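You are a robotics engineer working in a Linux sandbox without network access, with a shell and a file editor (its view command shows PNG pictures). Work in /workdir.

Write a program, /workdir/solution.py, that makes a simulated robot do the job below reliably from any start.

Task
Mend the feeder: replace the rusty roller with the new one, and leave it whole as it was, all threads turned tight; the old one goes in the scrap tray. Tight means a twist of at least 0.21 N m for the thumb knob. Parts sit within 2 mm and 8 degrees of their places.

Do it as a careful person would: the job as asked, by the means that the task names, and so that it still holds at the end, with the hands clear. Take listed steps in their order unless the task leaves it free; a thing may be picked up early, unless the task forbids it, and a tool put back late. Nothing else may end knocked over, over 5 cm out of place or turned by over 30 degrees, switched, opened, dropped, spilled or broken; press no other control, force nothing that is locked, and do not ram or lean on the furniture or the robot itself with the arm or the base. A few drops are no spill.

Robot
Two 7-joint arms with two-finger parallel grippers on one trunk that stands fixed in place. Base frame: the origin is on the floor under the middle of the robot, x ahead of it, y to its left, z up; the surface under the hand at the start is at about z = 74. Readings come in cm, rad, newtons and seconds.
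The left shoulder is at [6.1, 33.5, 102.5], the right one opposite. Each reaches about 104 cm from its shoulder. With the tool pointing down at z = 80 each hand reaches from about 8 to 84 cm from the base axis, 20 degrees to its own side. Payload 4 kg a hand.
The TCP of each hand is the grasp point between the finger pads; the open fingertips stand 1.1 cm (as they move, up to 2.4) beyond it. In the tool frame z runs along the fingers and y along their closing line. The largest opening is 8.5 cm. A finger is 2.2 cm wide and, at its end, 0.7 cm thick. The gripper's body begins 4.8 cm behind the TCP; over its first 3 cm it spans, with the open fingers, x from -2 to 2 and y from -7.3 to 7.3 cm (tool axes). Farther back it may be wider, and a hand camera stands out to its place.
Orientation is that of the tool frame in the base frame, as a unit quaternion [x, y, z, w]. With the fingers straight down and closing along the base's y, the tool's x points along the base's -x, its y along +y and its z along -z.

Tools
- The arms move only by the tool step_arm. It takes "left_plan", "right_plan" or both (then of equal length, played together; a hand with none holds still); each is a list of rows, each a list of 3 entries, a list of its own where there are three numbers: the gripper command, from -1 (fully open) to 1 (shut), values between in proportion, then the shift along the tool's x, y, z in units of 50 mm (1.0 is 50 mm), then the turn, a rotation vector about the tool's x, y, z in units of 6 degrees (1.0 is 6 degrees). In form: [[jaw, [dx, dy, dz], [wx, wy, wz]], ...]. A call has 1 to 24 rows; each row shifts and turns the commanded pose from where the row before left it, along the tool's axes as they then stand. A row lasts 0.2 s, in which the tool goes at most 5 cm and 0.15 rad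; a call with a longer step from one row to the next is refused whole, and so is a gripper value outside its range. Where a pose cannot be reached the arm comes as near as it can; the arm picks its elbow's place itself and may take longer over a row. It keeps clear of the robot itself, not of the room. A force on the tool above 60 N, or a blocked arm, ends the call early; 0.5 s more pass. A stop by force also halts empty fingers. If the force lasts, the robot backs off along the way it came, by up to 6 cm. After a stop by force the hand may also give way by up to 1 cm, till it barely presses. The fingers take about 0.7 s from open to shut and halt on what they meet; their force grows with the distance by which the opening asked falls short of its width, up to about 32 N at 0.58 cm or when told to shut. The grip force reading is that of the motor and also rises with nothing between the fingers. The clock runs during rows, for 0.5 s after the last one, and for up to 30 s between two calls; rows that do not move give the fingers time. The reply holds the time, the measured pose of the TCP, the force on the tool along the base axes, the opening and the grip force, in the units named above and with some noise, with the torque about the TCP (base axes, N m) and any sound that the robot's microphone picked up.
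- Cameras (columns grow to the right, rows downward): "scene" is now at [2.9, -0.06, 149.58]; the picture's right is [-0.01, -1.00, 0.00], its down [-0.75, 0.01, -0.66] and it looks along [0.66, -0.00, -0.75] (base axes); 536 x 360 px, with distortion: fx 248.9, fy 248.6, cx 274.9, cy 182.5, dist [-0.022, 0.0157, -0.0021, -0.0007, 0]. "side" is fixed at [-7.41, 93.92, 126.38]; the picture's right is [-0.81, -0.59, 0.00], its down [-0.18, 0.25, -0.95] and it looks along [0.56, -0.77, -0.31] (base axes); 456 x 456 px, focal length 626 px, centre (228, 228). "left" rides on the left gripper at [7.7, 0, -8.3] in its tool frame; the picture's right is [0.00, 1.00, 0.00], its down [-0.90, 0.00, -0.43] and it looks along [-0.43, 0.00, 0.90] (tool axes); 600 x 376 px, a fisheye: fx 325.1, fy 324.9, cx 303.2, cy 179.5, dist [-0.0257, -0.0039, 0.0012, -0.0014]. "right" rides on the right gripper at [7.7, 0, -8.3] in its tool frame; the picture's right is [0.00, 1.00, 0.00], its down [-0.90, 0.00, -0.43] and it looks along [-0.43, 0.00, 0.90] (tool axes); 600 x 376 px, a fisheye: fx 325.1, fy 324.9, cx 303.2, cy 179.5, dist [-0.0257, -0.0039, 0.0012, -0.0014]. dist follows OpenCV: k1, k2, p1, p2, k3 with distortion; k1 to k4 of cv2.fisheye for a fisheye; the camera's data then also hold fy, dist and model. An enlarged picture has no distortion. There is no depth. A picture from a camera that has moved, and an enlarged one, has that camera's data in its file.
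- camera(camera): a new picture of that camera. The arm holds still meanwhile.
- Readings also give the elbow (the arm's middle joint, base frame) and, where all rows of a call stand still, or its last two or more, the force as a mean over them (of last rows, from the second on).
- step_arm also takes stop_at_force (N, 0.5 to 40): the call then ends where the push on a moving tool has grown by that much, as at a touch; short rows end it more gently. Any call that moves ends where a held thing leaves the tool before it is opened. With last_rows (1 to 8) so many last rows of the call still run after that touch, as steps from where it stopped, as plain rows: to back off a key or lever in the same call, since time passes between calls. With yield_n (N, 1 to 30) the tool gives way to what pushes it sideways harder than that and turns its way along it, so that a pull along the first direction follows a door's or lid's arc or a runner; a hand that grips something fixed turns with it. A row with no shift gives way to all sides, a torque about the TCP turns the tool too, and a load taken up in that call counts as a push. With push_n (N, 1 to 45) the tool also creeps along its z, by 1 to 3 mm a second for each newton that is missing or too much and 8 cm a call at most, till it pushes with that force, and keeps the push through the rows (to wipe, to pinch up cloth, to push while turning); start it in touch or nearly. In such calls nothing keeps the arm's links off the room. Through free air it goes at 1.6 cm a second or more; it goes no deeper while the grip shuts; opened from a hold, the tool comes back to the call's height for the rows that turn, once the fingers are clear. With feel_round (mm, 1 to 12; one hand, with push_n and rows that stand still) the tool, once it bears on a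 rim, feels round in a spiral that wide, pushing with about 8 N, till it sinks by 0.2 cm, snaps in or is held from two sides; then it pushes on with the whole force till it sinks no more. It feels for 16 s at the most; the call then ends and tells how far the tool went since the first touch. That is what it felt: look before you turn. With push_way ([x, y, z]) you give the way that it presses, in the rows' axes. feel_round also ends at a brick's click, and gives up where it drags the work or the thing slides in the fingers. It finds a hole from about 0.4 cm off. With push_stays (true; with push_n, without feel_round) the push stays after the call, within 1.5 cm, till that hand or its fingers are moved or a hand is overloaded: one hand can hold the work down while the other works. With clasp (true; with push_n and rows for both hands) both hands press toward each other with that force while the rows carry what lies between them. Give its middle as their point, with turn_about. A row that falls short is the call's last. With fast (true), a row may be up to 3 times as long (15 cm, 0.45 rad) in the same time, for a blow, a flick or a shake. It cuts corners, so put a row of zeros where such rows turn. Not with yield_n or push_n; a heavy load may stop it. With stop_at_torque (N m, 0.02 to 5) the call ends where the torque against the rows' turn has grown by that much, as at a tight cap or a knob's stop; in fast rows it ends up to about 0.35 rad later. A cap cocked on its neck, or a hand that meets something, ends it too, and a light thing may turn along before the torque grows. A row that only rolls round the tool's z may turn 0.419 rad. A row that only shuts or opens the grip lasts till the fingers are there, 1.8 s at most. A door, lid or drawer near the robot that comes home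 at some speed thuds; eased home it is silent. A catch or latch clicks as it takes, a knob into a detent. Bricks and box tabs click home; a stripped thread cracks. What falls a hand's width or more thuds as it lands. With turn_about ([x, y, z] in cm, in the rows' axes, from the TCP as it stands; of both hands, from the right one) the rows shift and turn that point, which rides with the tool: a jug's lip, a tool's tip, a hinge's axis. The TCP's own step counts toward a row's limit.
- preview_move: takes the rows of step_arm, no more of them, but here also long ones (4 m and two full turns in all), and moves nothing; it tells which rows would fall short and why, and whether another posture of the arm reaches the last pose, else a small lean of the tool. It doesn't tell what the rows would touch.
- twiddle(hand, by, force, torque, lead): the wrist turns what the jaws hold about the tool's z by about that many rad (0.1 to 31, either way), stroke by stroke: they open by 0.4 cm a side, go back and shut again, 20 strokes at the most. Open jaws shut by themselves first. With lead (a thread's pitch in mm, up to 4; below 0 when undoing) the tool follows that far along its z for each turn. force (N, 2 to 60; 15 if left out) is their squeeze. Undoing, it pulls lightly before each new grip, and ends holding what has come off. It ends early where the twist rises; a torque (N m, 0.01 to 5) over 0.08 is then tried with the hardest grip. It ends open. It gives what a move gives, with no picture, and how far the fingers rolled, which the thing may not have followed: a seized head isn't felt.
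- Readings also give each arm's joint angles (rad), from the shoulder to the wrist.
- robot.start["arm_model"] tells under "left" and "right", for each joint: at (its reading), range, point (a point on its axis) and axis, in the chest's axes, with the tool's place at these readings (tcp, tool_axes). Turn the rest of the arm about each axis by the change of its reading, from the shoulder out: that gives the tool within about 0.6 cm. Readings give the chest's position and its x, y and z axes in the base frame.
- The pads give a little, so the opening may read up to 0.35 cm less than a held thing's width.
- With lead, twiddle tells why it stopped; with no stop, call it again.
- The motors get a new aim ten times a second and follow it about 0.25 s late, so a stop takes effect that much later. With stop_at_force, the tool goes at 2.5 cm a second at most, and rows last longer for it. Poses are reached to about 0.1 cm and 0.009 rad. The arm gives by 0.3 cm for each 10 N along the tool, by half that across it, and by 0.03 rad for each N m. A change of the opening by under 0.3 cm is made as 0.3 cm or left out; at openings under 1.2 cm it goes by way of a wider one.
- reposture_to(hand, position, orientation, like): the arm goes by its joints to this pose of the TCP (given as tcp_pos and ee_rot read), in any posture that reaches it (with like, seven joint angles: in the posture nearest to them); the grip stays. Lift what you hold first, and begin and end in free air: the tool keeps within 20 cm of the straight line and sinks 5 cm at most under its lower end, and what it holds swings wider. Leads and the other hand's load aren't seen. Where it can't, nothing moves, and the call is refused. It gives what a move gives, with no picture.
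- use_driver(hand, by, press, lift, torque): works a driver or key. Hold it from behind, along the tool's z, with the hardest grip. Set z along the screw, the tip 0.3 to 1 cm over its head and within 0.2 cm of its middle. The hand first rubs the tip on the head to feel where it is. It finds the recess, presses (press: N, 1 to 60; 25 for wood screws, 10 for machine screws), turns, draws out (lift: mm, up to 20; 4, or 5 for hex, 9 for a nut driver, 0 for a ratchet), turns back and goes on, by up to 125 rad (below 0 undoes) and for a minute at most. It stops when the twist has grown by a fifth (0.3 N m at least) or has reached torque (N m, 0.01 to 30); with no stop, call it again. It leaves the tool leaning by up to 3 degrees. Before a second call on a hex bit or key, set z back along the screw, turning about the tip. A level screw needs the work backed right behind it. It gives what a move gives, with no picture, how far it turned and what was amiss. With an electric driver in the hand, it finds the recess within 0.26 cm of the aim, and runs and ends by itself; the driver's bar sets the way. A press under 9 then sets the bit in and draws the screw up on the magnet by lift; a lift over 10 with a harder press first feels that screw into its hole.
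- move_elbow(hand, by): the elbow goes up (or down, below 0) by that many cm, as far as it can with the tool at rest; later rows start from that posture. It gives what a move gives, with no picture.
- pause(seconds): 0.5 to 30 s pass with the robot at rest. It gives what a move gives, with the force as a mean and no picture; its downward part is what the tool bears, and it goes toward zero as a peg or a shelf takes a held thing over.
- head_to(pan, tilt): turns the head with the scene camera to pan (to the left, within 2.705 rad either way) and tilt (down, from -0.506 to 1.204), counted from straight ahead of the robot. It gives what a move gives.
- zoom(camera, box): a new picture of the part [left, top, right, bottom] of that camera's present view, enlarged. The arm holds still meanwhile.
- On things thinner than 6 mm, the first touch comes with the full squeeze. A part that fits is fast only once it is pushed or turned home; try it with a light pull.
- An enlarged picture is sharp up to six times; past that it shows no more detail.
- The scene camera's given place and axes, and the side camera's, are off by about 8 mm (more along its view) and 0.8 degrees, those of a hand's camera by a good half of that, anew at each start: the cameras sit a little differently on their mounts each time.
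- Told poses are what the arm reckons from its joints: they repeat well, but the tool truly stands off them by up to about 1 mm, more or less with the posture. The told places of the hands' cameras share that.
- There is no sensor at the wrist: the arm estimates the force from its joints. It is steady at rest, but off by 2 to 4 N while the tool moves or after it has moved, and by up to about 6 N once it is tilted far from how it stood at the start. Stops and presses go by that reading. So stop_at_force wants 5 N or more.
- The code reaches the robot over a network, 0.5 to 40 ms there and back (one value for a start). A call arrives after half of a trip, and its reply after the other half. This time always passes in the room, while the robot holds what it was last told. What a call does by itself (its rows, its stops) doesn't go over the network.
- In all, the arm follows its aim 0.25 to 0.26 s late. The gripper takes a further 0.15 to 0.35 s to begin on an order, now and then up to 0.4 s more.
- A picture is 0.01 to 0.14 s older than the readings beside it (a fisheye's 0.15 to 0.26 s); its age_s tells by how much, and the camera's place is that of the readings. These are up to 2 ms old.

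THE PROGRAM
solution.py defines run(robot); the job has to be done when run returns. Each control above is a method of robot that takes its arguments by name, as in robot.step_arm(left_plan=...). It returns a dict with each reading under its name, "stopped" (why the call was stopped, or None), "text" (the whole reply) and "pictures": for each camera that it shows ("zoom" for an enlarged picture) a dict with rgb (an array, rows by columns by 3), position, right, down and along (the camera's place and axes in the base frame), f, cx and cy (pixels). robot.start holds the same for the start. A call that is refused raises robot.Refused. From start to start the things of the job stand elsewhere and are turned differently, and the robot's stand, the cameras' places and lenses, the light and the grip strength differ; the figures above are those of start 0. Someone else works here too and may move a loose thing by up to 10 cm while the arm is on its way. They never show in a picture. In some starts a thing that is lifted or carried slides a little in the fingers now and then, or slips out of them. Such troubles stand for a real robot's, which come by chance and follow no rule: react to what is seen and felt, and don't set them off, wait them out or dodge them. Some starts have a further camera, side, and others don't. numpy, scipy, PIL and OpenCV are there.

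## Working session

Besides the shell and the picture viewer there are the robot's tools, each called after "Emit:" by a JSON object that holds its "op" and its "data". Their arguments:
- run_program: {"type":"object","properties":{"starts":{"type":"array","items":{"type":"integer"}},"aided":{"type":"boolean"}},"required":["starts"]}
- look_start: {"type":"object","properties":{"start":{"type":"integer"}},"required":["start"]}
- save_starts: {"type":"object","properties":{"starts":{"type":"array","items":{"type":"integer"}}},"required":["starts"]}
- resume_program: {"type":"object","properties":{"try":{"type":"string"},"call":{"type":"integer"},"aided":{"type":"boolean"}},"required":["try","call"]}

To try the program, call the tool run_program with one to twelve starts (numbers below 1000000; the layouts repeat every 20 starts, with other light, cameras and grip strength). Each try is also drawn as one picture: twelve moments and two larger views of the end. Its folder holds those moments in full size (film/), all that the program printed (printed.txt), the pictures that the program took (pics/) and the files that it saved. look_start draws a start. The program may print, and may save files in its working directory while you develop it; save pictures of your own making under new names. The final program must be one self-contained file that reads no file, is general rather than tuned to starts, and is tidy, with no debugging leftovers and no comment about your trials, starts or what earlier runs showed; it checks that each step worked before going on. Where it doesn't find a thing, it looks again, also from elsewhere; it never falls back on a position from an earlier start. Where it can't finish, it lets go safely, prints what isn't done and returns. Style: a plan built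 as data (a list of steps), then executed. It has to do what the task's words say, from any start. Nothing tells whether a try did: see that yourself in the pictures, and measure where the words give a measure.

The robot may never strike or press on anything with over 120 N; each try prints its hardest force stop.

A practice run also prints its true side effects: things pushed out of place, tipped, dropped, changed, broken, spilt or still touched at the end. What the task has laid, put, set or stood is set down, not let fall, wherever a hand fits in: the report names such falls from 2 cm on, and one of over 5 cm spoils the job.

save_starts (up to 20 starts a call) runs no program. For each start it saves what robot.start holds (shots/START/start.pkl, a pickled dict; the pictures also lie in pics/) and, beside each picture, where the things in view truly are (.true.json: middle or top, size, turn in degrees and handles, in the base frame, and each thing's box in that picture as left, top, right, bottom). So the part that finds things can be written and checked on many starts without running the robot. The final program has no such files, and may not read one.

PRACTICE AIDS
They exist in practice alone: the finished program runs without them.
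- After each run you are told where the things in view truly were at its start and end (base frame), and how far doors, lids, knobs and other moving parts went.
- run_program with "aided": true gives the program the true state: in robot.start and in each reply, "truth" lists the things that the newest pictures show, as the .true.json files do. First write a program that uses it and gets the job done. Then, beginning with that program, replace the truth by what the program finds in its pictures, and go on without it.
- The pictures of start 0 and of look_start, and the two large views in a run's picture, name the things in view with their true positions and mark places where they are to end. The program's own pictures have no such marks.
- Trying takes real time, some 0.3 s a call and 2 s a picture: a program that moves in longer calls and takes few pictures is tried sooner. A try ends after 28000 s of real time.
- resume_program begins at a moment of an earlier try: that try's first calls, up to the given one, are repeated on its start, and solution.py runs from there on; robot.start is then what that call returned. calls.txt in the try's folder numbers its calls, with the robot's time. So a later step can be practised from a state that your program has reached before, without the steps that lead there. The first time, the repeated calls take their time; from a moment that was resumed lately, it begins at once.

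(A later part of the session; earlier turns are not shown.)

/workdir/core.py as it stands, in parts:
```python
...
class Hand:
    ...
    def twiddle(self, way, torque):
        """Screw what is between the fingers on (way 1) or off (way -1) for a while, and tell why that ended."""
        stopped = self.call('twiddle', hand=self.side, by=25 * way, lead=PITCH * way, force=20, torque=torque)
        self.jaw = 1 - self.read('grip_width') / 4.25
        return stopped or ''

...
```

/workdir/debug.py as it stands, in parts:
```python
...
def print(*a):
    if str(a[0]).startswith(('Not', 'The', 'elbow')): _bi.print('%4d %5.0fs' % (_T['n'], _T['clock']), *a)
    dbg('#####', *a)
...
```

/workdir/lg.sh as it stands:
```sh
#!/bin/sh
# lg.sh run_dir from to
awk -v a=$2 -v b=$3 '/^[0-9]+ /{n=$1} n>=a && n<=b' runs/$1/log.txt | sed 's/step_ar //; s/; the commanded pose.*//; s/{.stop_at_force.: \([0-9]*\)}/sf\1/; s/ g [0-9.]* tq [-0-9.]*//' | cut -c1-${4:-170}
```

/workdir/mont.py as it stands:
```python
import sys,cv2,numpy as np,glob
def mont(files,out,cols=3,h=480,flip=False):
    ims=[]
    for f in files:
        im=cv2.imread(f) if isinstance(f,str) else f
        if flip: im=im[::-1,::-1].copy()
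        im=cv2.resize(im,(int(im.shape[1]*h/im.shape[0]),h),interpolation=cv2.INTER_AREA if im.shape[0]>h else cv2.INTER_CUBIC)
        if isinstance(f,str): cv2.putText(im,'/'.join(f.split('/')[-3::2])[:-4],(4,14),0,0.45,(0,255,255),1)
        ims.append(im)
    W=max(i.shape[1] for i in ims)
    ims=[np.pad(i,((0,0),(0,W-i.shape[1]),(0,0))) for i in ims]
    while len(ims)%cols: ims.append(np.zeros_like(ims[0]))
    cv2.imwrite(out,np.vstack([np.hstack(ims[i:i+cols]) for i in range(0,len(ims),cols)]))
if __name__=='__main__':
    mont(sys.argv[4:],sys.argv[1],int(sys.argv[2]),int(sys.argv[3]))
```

View /workdir/v/a.png

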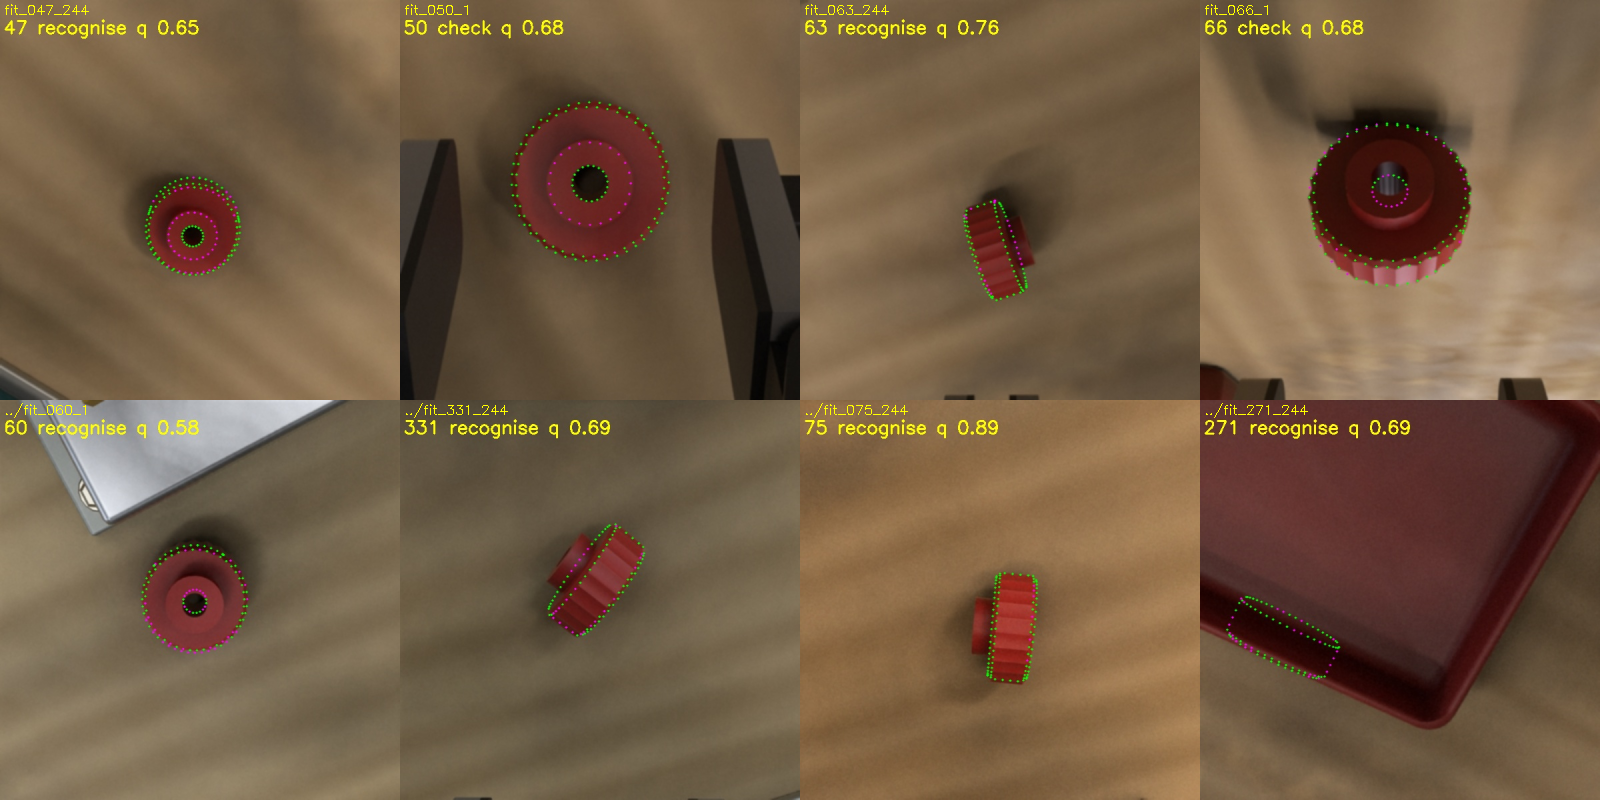

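```bash
cd /workdir/runs && python3 ../mont.py ../v/b.png 3 450 021_start43/fit_127_1.jpg 021_start45/fit_253_1.jpg 021_start45/fit_270_1.jpg 021_start50/fit_314_1.jpg 021_start50/fit_319_1.jpg 021_start49/fit_189_1.jpg
```

```text
(no output)
```

View /workdir/v/b.png

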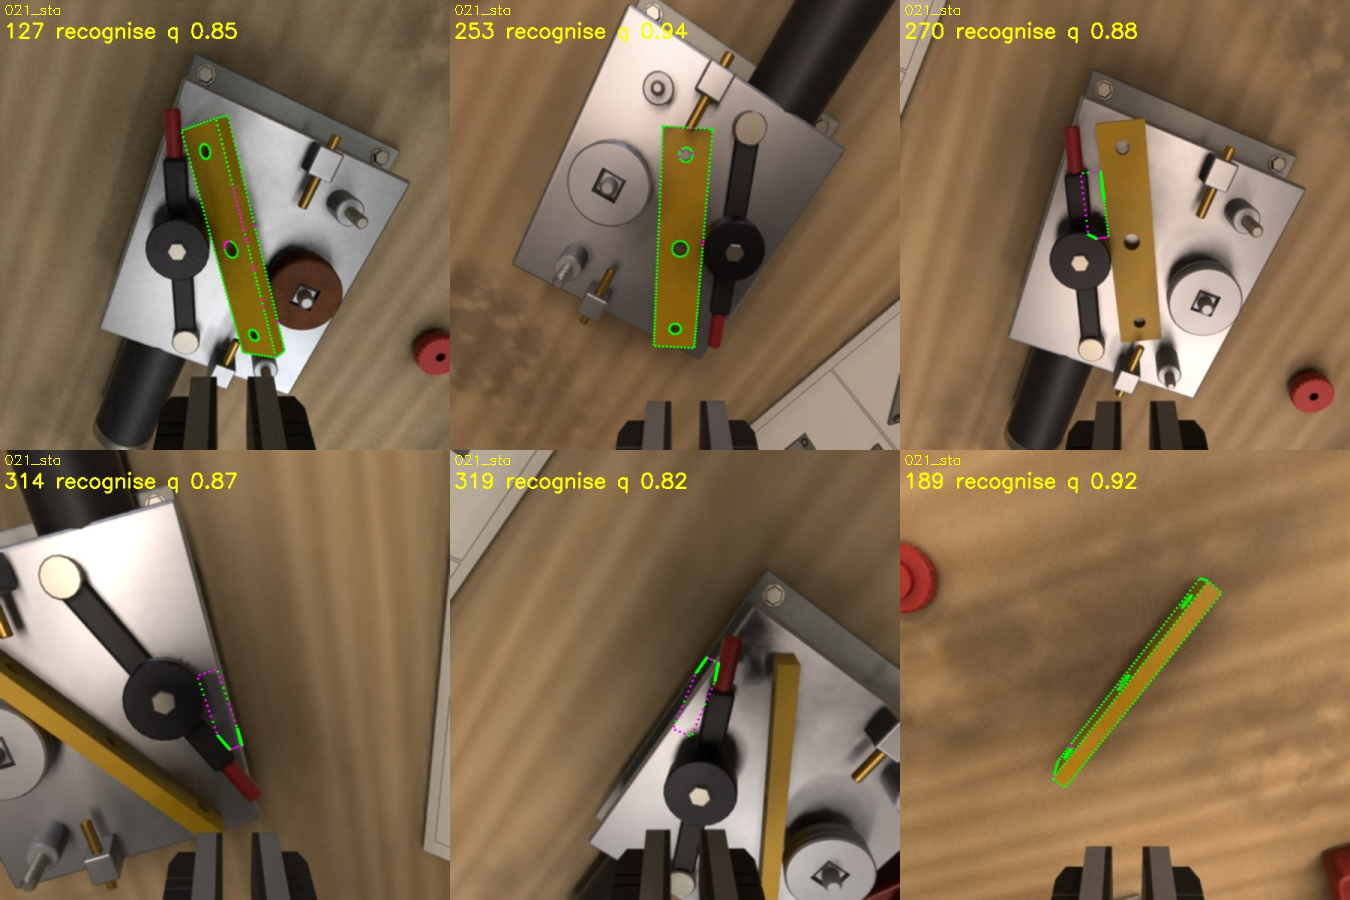

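```bash
cd /workdir && ./lg.sh 021_start42 48 56 260 | grep -v "fit red"; echo; ./lg.sh 021_start51 80 103 160 | grep -v "fit red"; echo;  ./lg.sh 021_start51 490 505 160 | grep -v "fit red"
```

```text
48 301s r 8  [ 56.31 -15.75  89.62] yaw -59.7 [-0.1 -0.1] F [0.6, 1.8, 1.0] w 0.81 j7 1.5 el -33  
49 302s r 2  [ 56.31 -15.75  89.61] yaw -59.7 [-0.1 -0.1] F [0.7, 1.8, 1.0] w 3.69 j7 1.5 el -33  
50 zoom right
     ERR knob [-0.05  0.15  0.1 ] yaw 0.0 true [56.3, -15.8, 83.1] 41.0 tilt 0
51 305s r 12 sf8 [ 56.19 -15.63  85.23] yaw -59.7 [-0.1 -0.1] F [0.0, 1.4, 1.3] w 3.69 j7 1.5 el -32  
52 306s r 2  [ 56.32 -15.64  85.21] yaw -60.3 [0.5 0.4] F [0.5, 1.8, 1.0] w 3.69 j7 1.5 el -32  
53 307s r 2  [ 56.29 -15.74  85.13] yaw -60.3 [-0.1 -0.1] F [1.1, 1.1, 0.3] w 3.69 j7 1.4 el -32  
54 323s twiddle r 0 {'by': -25, 'lead': -1.0, 'force': 20, 'torque': 0.6} [ 56.29 -15.78  85.12] yaw -58.3 [-0.1 -0.1] F [0.0, 1.3, -0.3] w 4.44 j7 1.5 el -32 the twist at the wrist rose to the torque asked for ['fingers rolled: -1.012', 'strokes: 2']
55 339s twiddle r 0 {'by': -25, 'lead': -1.0, 'force': 20, 'torque': 0.6} [ 56.31 -15.81  85.1 ] yaw -58.2 [-0.  -0.3] F [1.0, 1.0, -0.5] w 4.44 j7 1.5 el -32 the twist at the wrist rose to the torque asked for ['fingers rolled: -0.942', 'strokes: 2']
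56 356s twiddle r 0 {'by': -25, 'lead': -1.0, 'force': 20, 'torque': 0.6} [ 56.3  -15.81  85.08] yaw -57.7 [ 0.1 -0.2] F [0.9, 0.3, -1.0] w 4.44 j7 1.5 el -32 the twist at the wrist rose to the torque asked for ['fingers rolled: -0.942', 'strokes: 2']

80 zoom right
     REC knob q 0.75 [47.23 -4.87 74.82] yaw -0.2 tilt 0.0 | true ([47.1, -4.9, 74.8], -134.0, 0)
     ERR knob [0.13 0.03 0.02] yaw -0.2 true [47.1, -4.9, 74.8] -134.0 tilt 0
     best_grip 12 ('right', array([0.06, 0.  , 2.12]), array([-0.13,  0.  , -0.99]))
81 367s r 9  [46.97 -4.86 81.42] yaw -0.2 [ 0.1 -7.5] F [0.6, -1.8, -1.3] w 0.8 j7 1.9 el -26  
82 369s r 2  [46.97 -4.86 81.43] yaw -0.2 [ 0.1 -7.5] F [0.6, -1.8, -1.3] w 3.68 j7 1.9 el -26  
83 zoom right
     ERR knob [0.14 0.04 0.  ] yaw -0.5 true [47.1, -4.9, 74.8] -134.0 tilt 0
84 371s r 3  [47.1  -4.79 80.74] yaw -0.3 [-0.3 -8.4] F [-9.0, -7.8, 28.9] w 3.64 j7 1.8 el -26  
85 372s r 11 sf8 [47.21 -4.65 80.83] yaw -0.2 [ 0.1 -8.1] F [-1.8, 0.2, 4.2] w 2.84 j7 1.9 el -26 stopped in row 3 (right hand): the force on the tool changed b
#####   the fingers met something on their way to the knob
86 373s r 2  [47.23 -4.81 80.78] yaw -0.2 [ 0.1 -7.6] F [-1.3, -1.7, 3.3] w 3.44 j7 1.9 el -26  
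87 375s r 6  [47.18 -4.85 84.2 ] yaw -0.3 [-0.  -7.5] F [0.0, -1.1, -2.7] w 3.76 j7 1.9 el -27  
88 379s r 18  [ 43.88 -35.45  97.06] yaw -90.2 [ 0. -0.] F [-0.4, -1.4, -3.2] w 3.76 j7 1.5 el -38  
89 zoom scene
     spots knob []
     spots knob [array([47.5, -5. , 74.8]), array([83.5,  6.8, 74.8]), array([50.2, 21. , 74.8]), array([60. , -5.5, 79.5])]
90 383s r 15  [46.15 -8.58 83.72] yaw -97.5 [ 4.2 -6.1] F [-0.5, -1.7, -2.3] w 3.76 j7 0.6 el -27  
91 zoom right
     REC knob q 0.79 [47.21 -4.86 74.82] yaw -0.3 tilt 0.0 | true ([47.1, -4.9, 74.8], -134.0, 0)
     ERR knob [0.11 0.04 0.02] yaw -0.3 true [47.1, -4.9, 74.8] -134.0 tilt 0
     best_grip 12 ('right', array([0.06, 0.  , 2.12]), array([-0.13,  0.  , -0.99]))
92 388s r 19  [46.98 -4.85 81.47] yaw -0.3 [-0.1 -7.3] F [-0.6, -1.1, -1.2] w 3.76 j7 1.8 el -27  
93 zoom right
     ERR knob [0.16 0.06 0.01] yaw -0.2 true [47.1, -4.9, 74.8] -134.0 tilt 0
94 390s r 3  [47.01 -4.74 80.7 ] yaw -0.2 [-0.  -8.7] F [-12.0, -7.2, 30.7] w 3.64 j7 1.8 el -26  
95 391s r 11 sf8 [47.07 -4.81 80.73] yaw -0.2 [-0.2 -8.3] F [-1.6, -2.5, 0.6] w 3.72 j7 1.8 el -27 stopped in row 3 (right hand): the force on the tool changed 
#####   the fingers met something on their way to the knob
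96 393s r 6  [47.17 -4.75 84.16] yaw -0.2 [-0.1 -7.3] F [-1.5, -2.2, -2.9] w 3.72 j7 1.9 el -28  
97 397s r 18  [ 43.89 -35.57  96.89] yaw -89.8 [ 0.4 -0.1] F [0.0, -0.6, -3.4] w 3.72 j7 1.5 el -39  
98 zoom scene
     spots knob []
     spots knob [array([47.5, -5. , 74.8]), array([83.5,  6.8, 74.8]), array([50.2, 21. , 74.8]), array([60.2, -5.5, 79.5])]
99 402s l 22  [45.31 -6.82 84.11] yaw -139.4 [0.1 0.1] F [0.6, 0.7, -1.7] w 0.8 j7 -1.1 el 5  
100 zoom left
     REC knob q 0.50 [47.36 -4.83 74.81] yaw -0.4 tilt 0.0 | true ([47.1, -4.9, 74.8], -134.0, 0)
101 408s l 24  [48.75 -3.02 86.1 ] yaw 47.0 [-4.6 -5. ] F [1.0, 0.8, -0.5] w 0.8 j7 1.5 el 19  
102 410s l 6  [49.12 -2.68 84.12] yaw 31.7 [-5.  -5.7] F [0.2, 1.8, 1.5] w 0.8 j7 1.7 el 19  
103 zoom left
     REC knob q 0.80 [47.36 -4.76 74.83] yaw 0.2 tilt 0.0 | true ([47.1, -4.9, 74.8], -134.0, 0)
     ERR knob [0.26 0.14 0.03] yaw 0.2 true [47.1, -4.9, 74.8] -134.0 tilt 0
     best_grip 12 None
     best_grip 1164 None
#####   the knob cannot be gripped as it lies

490 1153s r 14  [52.21 -6.06 93.08] yaw -61.3 [5.7 3.8] F [-0.3, -2.3, -3.2] w 4.64 j7 1.4 el -28  
##### FORCED DROP knob wild [52.21 -6.06 93.08]
491 1154s r 2  [52.17 -6.01 93.12] yaw -61.3 [6.1 3.7] F [-0.5, -2.3, -3.4] w 0.0 j7 1.4 el -28  
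#####   the knob has slipped out of the fingers
492 1156s r 2  [52.17 -6.01 93.12] yaw -61.3 [6.1 3.7] F [-0.4, -2.4, -3.4] w 0.8 j7 1.4 el -28  
493 1160s r 16  [ 43.91 -35.52  96.99] yaw -89.8 [ 0.  -0.2] F [1.3, 0.0, -2.0] w 0.8 j7 1.6 el -37  
494 zoom scene
     spots knob [array([ 44.2, -14.2,  74.8])]
495 1165s l 22  [ 41.82 -12.55  83.94] yaw 143.5 [ 0.1 -0.1] F [0.3, 1.6, -0.9] w 4.76 j7 -0.3 el 9  
496 zoom left
     REC knob q 0.59 [ 44.66 -14.1   74.87] yaw 0.2 tilt 179.7 | true ([44.4, -14.1, 74.8], -75.0, 180)
     ERR knob [0.26 0.   0.07] yaw 0.2 true [44.4, -14.1, 74.8] -75.0 tilt 180
     best_grip 12 None
     best_grip 1164 ('left', array([-0.27,  0.  ,  2.17]), array([-0.5 ,  0.  ,  0.87]))
497 1173s l 23  [ 45.48 -13.65  81.33] yaw 30.3 [-15.   26.2] F [-0.2, 2.6, -0.4] w 4.76 j7 1.8 el 18  
498 1174s l 2  [ 45.47 -13.65  81.34] yaw 30.3 [-15.   26.2] F [-0.2, 2.6, -0.3] w 3.76 j7 1.8 el 18  
499 zoom left
     ERR knob [0.24 0.04 0.05] yaw -0.4 true [44.4, -14.1, 74.8] -75.0 tilt 180
500 1175s l 3  [ 45.34 -13.65  79.11] yaw 29.7 [-14.7  26. ] F [0.3, 1.1, -0.1] w 3.76 j7 1.8 el 18  
501 1177s l 7 sf8 [ 45.37 -13.67  76.79] yaw 29.7 [-14.7  26. ] F [-0.1, 2.1, 0.0] w 3.76 j7 1.9 el 18  
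502 1178s l 2  [ 45.36 -13.67  76.82] yaw 29.2 [-14.5  25.7] F [0.5, 1.8, -0.2] w 2.92 j7 1.9 el 18  
503 1180s l 4  [ 45.36 -13.67  78.22] yaw 29.2 [-14.5  25.7] F [0.8, 1.9, -1.7] w 2.92 j7 1.9 el 18  
504 1182s l 7  [ 45.38 -13.66  81.27] yaw 29.2 [-14.5  25.7] F [1.3, 2.2, -1.8] w 2.92 j7 1.8 el 18  
505 zoom left
     grip [-0.23  0.01  2.12] axis [-27.5   0.8] yaw 61.6
     ERR knob [0.25 0.04 0.11] yaw -0.4 true [44.4, -14.1, 79.2] -75.0 tilt 180
#####   the knob cannot be set down as it is held
#####   the knob cannot be set down as it is held
#####   the knob cannot be set down as it is held
#####   the knob cannot be set down as it is held
#####   the knob cannot be set down as it is held
#####   the knob cannot be set down as it is held
#####   the knob cannot be set down as it is held
#####   the knob cannot be set down as it is held
#####   the knob cannot be set down as it is held
#####   the knob cannot be set down as it is held
#####   the knob cannot be set down as it is held
#####   the knob cannot be set down as it is held
#####   the knob cannot be set down as it is held
#####   the knob cannot be set down as it is held
#####   the knob cannot be set down as it is held
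#####   the knob cannot be set down as it is held
#####   the knob cannot be set down as it is held
#####   the knob cannot be set down as it is held
#####   the knob cannot be set down as it is held
#####   the knob cannot be set down as it is held
#####   the knob cannot be set down as it is held
#####   the knob cannot be set down as it is held
#####   the knob cannot be set down as it is held
#####   the knob cannot be set down as it is held
#####   the knob cannot be set down as it is held
#####   the knob cannot be set down as it is held
##### Not done: put the knob back and turn it tight; take the hands away
##### elbow min -39.71 real 1056 s
```

```bash
cd /workdir && cat > solution.py <<'E'
def run(robot):
    S = [0, 0, 0]
    def show(tag, r):
        k = [(t['centre'], t['yaw']) for t in r.get('truth', []) if t['name'] == 'thumb knob']
        print(tag, r['clock'], r['right_tcp_pos'], r['right_ft_force'], r['right_grip_width'], r['stopped'], k, [l for l in r['text'].split('\n') if l.startswith(('fingers', 'strokes', 'heard'))])
    show('shut', robot.step_arm(right_plan=[[1, S, S]] * 2))
    r = robot.step_arm(right_plan=[[1, [0, 0, -0.02], S]] * 12, stop_at_force=10); show('pull', r)
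    show('cam', robot.camera(camera='right'))
    if r['stopped']:
        show('back', robot.step_arm(right_plan=[[1, [0, 0, 0.01], S]] * 3))
        show('on', robot.twiddle(hand='right', by=5, lead=1, force=20, torque=0.1))
        show('cam', robot.camera(camera='right'))
        show('off', robot.twiddle(hand='right', by=-25, lead=-1, force=20, torque=0.6))
        show('cam', robot.camera(camera='right'))
E
```

```text
(no output)
```

Emit:
{"op": "resume_program", "data": {"try": "021_start42", "call": 53, "aided": true}}

```text
start 42: the program crashed; ended at 311 s after 3 calls; force stops 0; side effects: wd knob is still touched; picture: runs/022_start42/film.png
truly, at the start (base frame, cm): new roller middle [37.8, -29.2, 74.7], turned 97.0 degrees; keeper bar middle [56.3, -11.0, 81.3], turned -90.0 degrees; thumb knob middle [56.3, -15.8, 82.5], turned -90.0 degrees; rusty roller middle [56.3, -11.0, 80.1], turned -90.0 degrees; scrap tray top [58.1, 15.0, 74.4], turned -90.0 degrees; scrap tray middle [58.1, 15.0, 75.4], turned -90.0 degrees; drilled pipe middle [53.6, 37.5, 77.4], turned -90.0 degrees; clamp strap middle [64.0, 30.0, 74.5], turned -90.0 degrees
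truly, at the end (base frame, cm): new roller middle [37.8, -29.2, 74.7], turned 97.0 degrees; keeper bar middle [56.3, -11.0, 81.3], turned -90.0 degrees; thumb knob middle [56.4, -15.7, 84.3], turned 41.0 degrees; rusty roller middle [56.3, -11.0, 80.1], turned -90.0 degrees; scrap tray top [58.1, 15.0, 74.4], turned -90.0 degrees; drilled pipe middle [53.6, 37.5, 77.4], turned -90.0 degrees; clamp strap middle [64.0, 35.5, 74.5], turned -90.0 degrees; vee block middle [64.1, 41.5, 75.7], turned -90.0 degrees; clamp strap middle [64.0, 30.0, 74.5], turned -90.0 degrees; leaflet middle [88.2, -11.8, 87.3], turned -85.0 degrees; vee block middle [64.1, 47.5, 75.7], turned -90.0 degrees; scrap tray middle [58.1, 15.0, 75.4], turned -90.0 degrees
shut 308.5 [56.25, -15.75, 85.15] [0.4, 0.5, 0.4] 2.91 None [([56.3, -15.8, 83.1], 41.0)] []
pull 311.4 [56.33, -15.67, 86.33] [1.4, -0.3, -0.3] 2.91 None [([56.4, -15.7, 84.3], 41.0)] []
Traceback (most recent call last):
  File "solution.py", line 8, in run
    show('cam', robot.camera(camera='right'))
    ~~~~^^^^^^^^^^^^^^^^^^^^^^^^^^^^^^^^^^^^^
  File "solution.py", line 5, in show
    print(tag, r['clock'], r['right_tcp_pos'], r['right_ft_force'], r['right_grip_width'], r['stopped'], k, [l for l in r['text'].split('\n') if l.startswith(('fingers', 'strokes', 'heard'))])
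               ~^^^^^^^^^
KeyError: 'clock'
```

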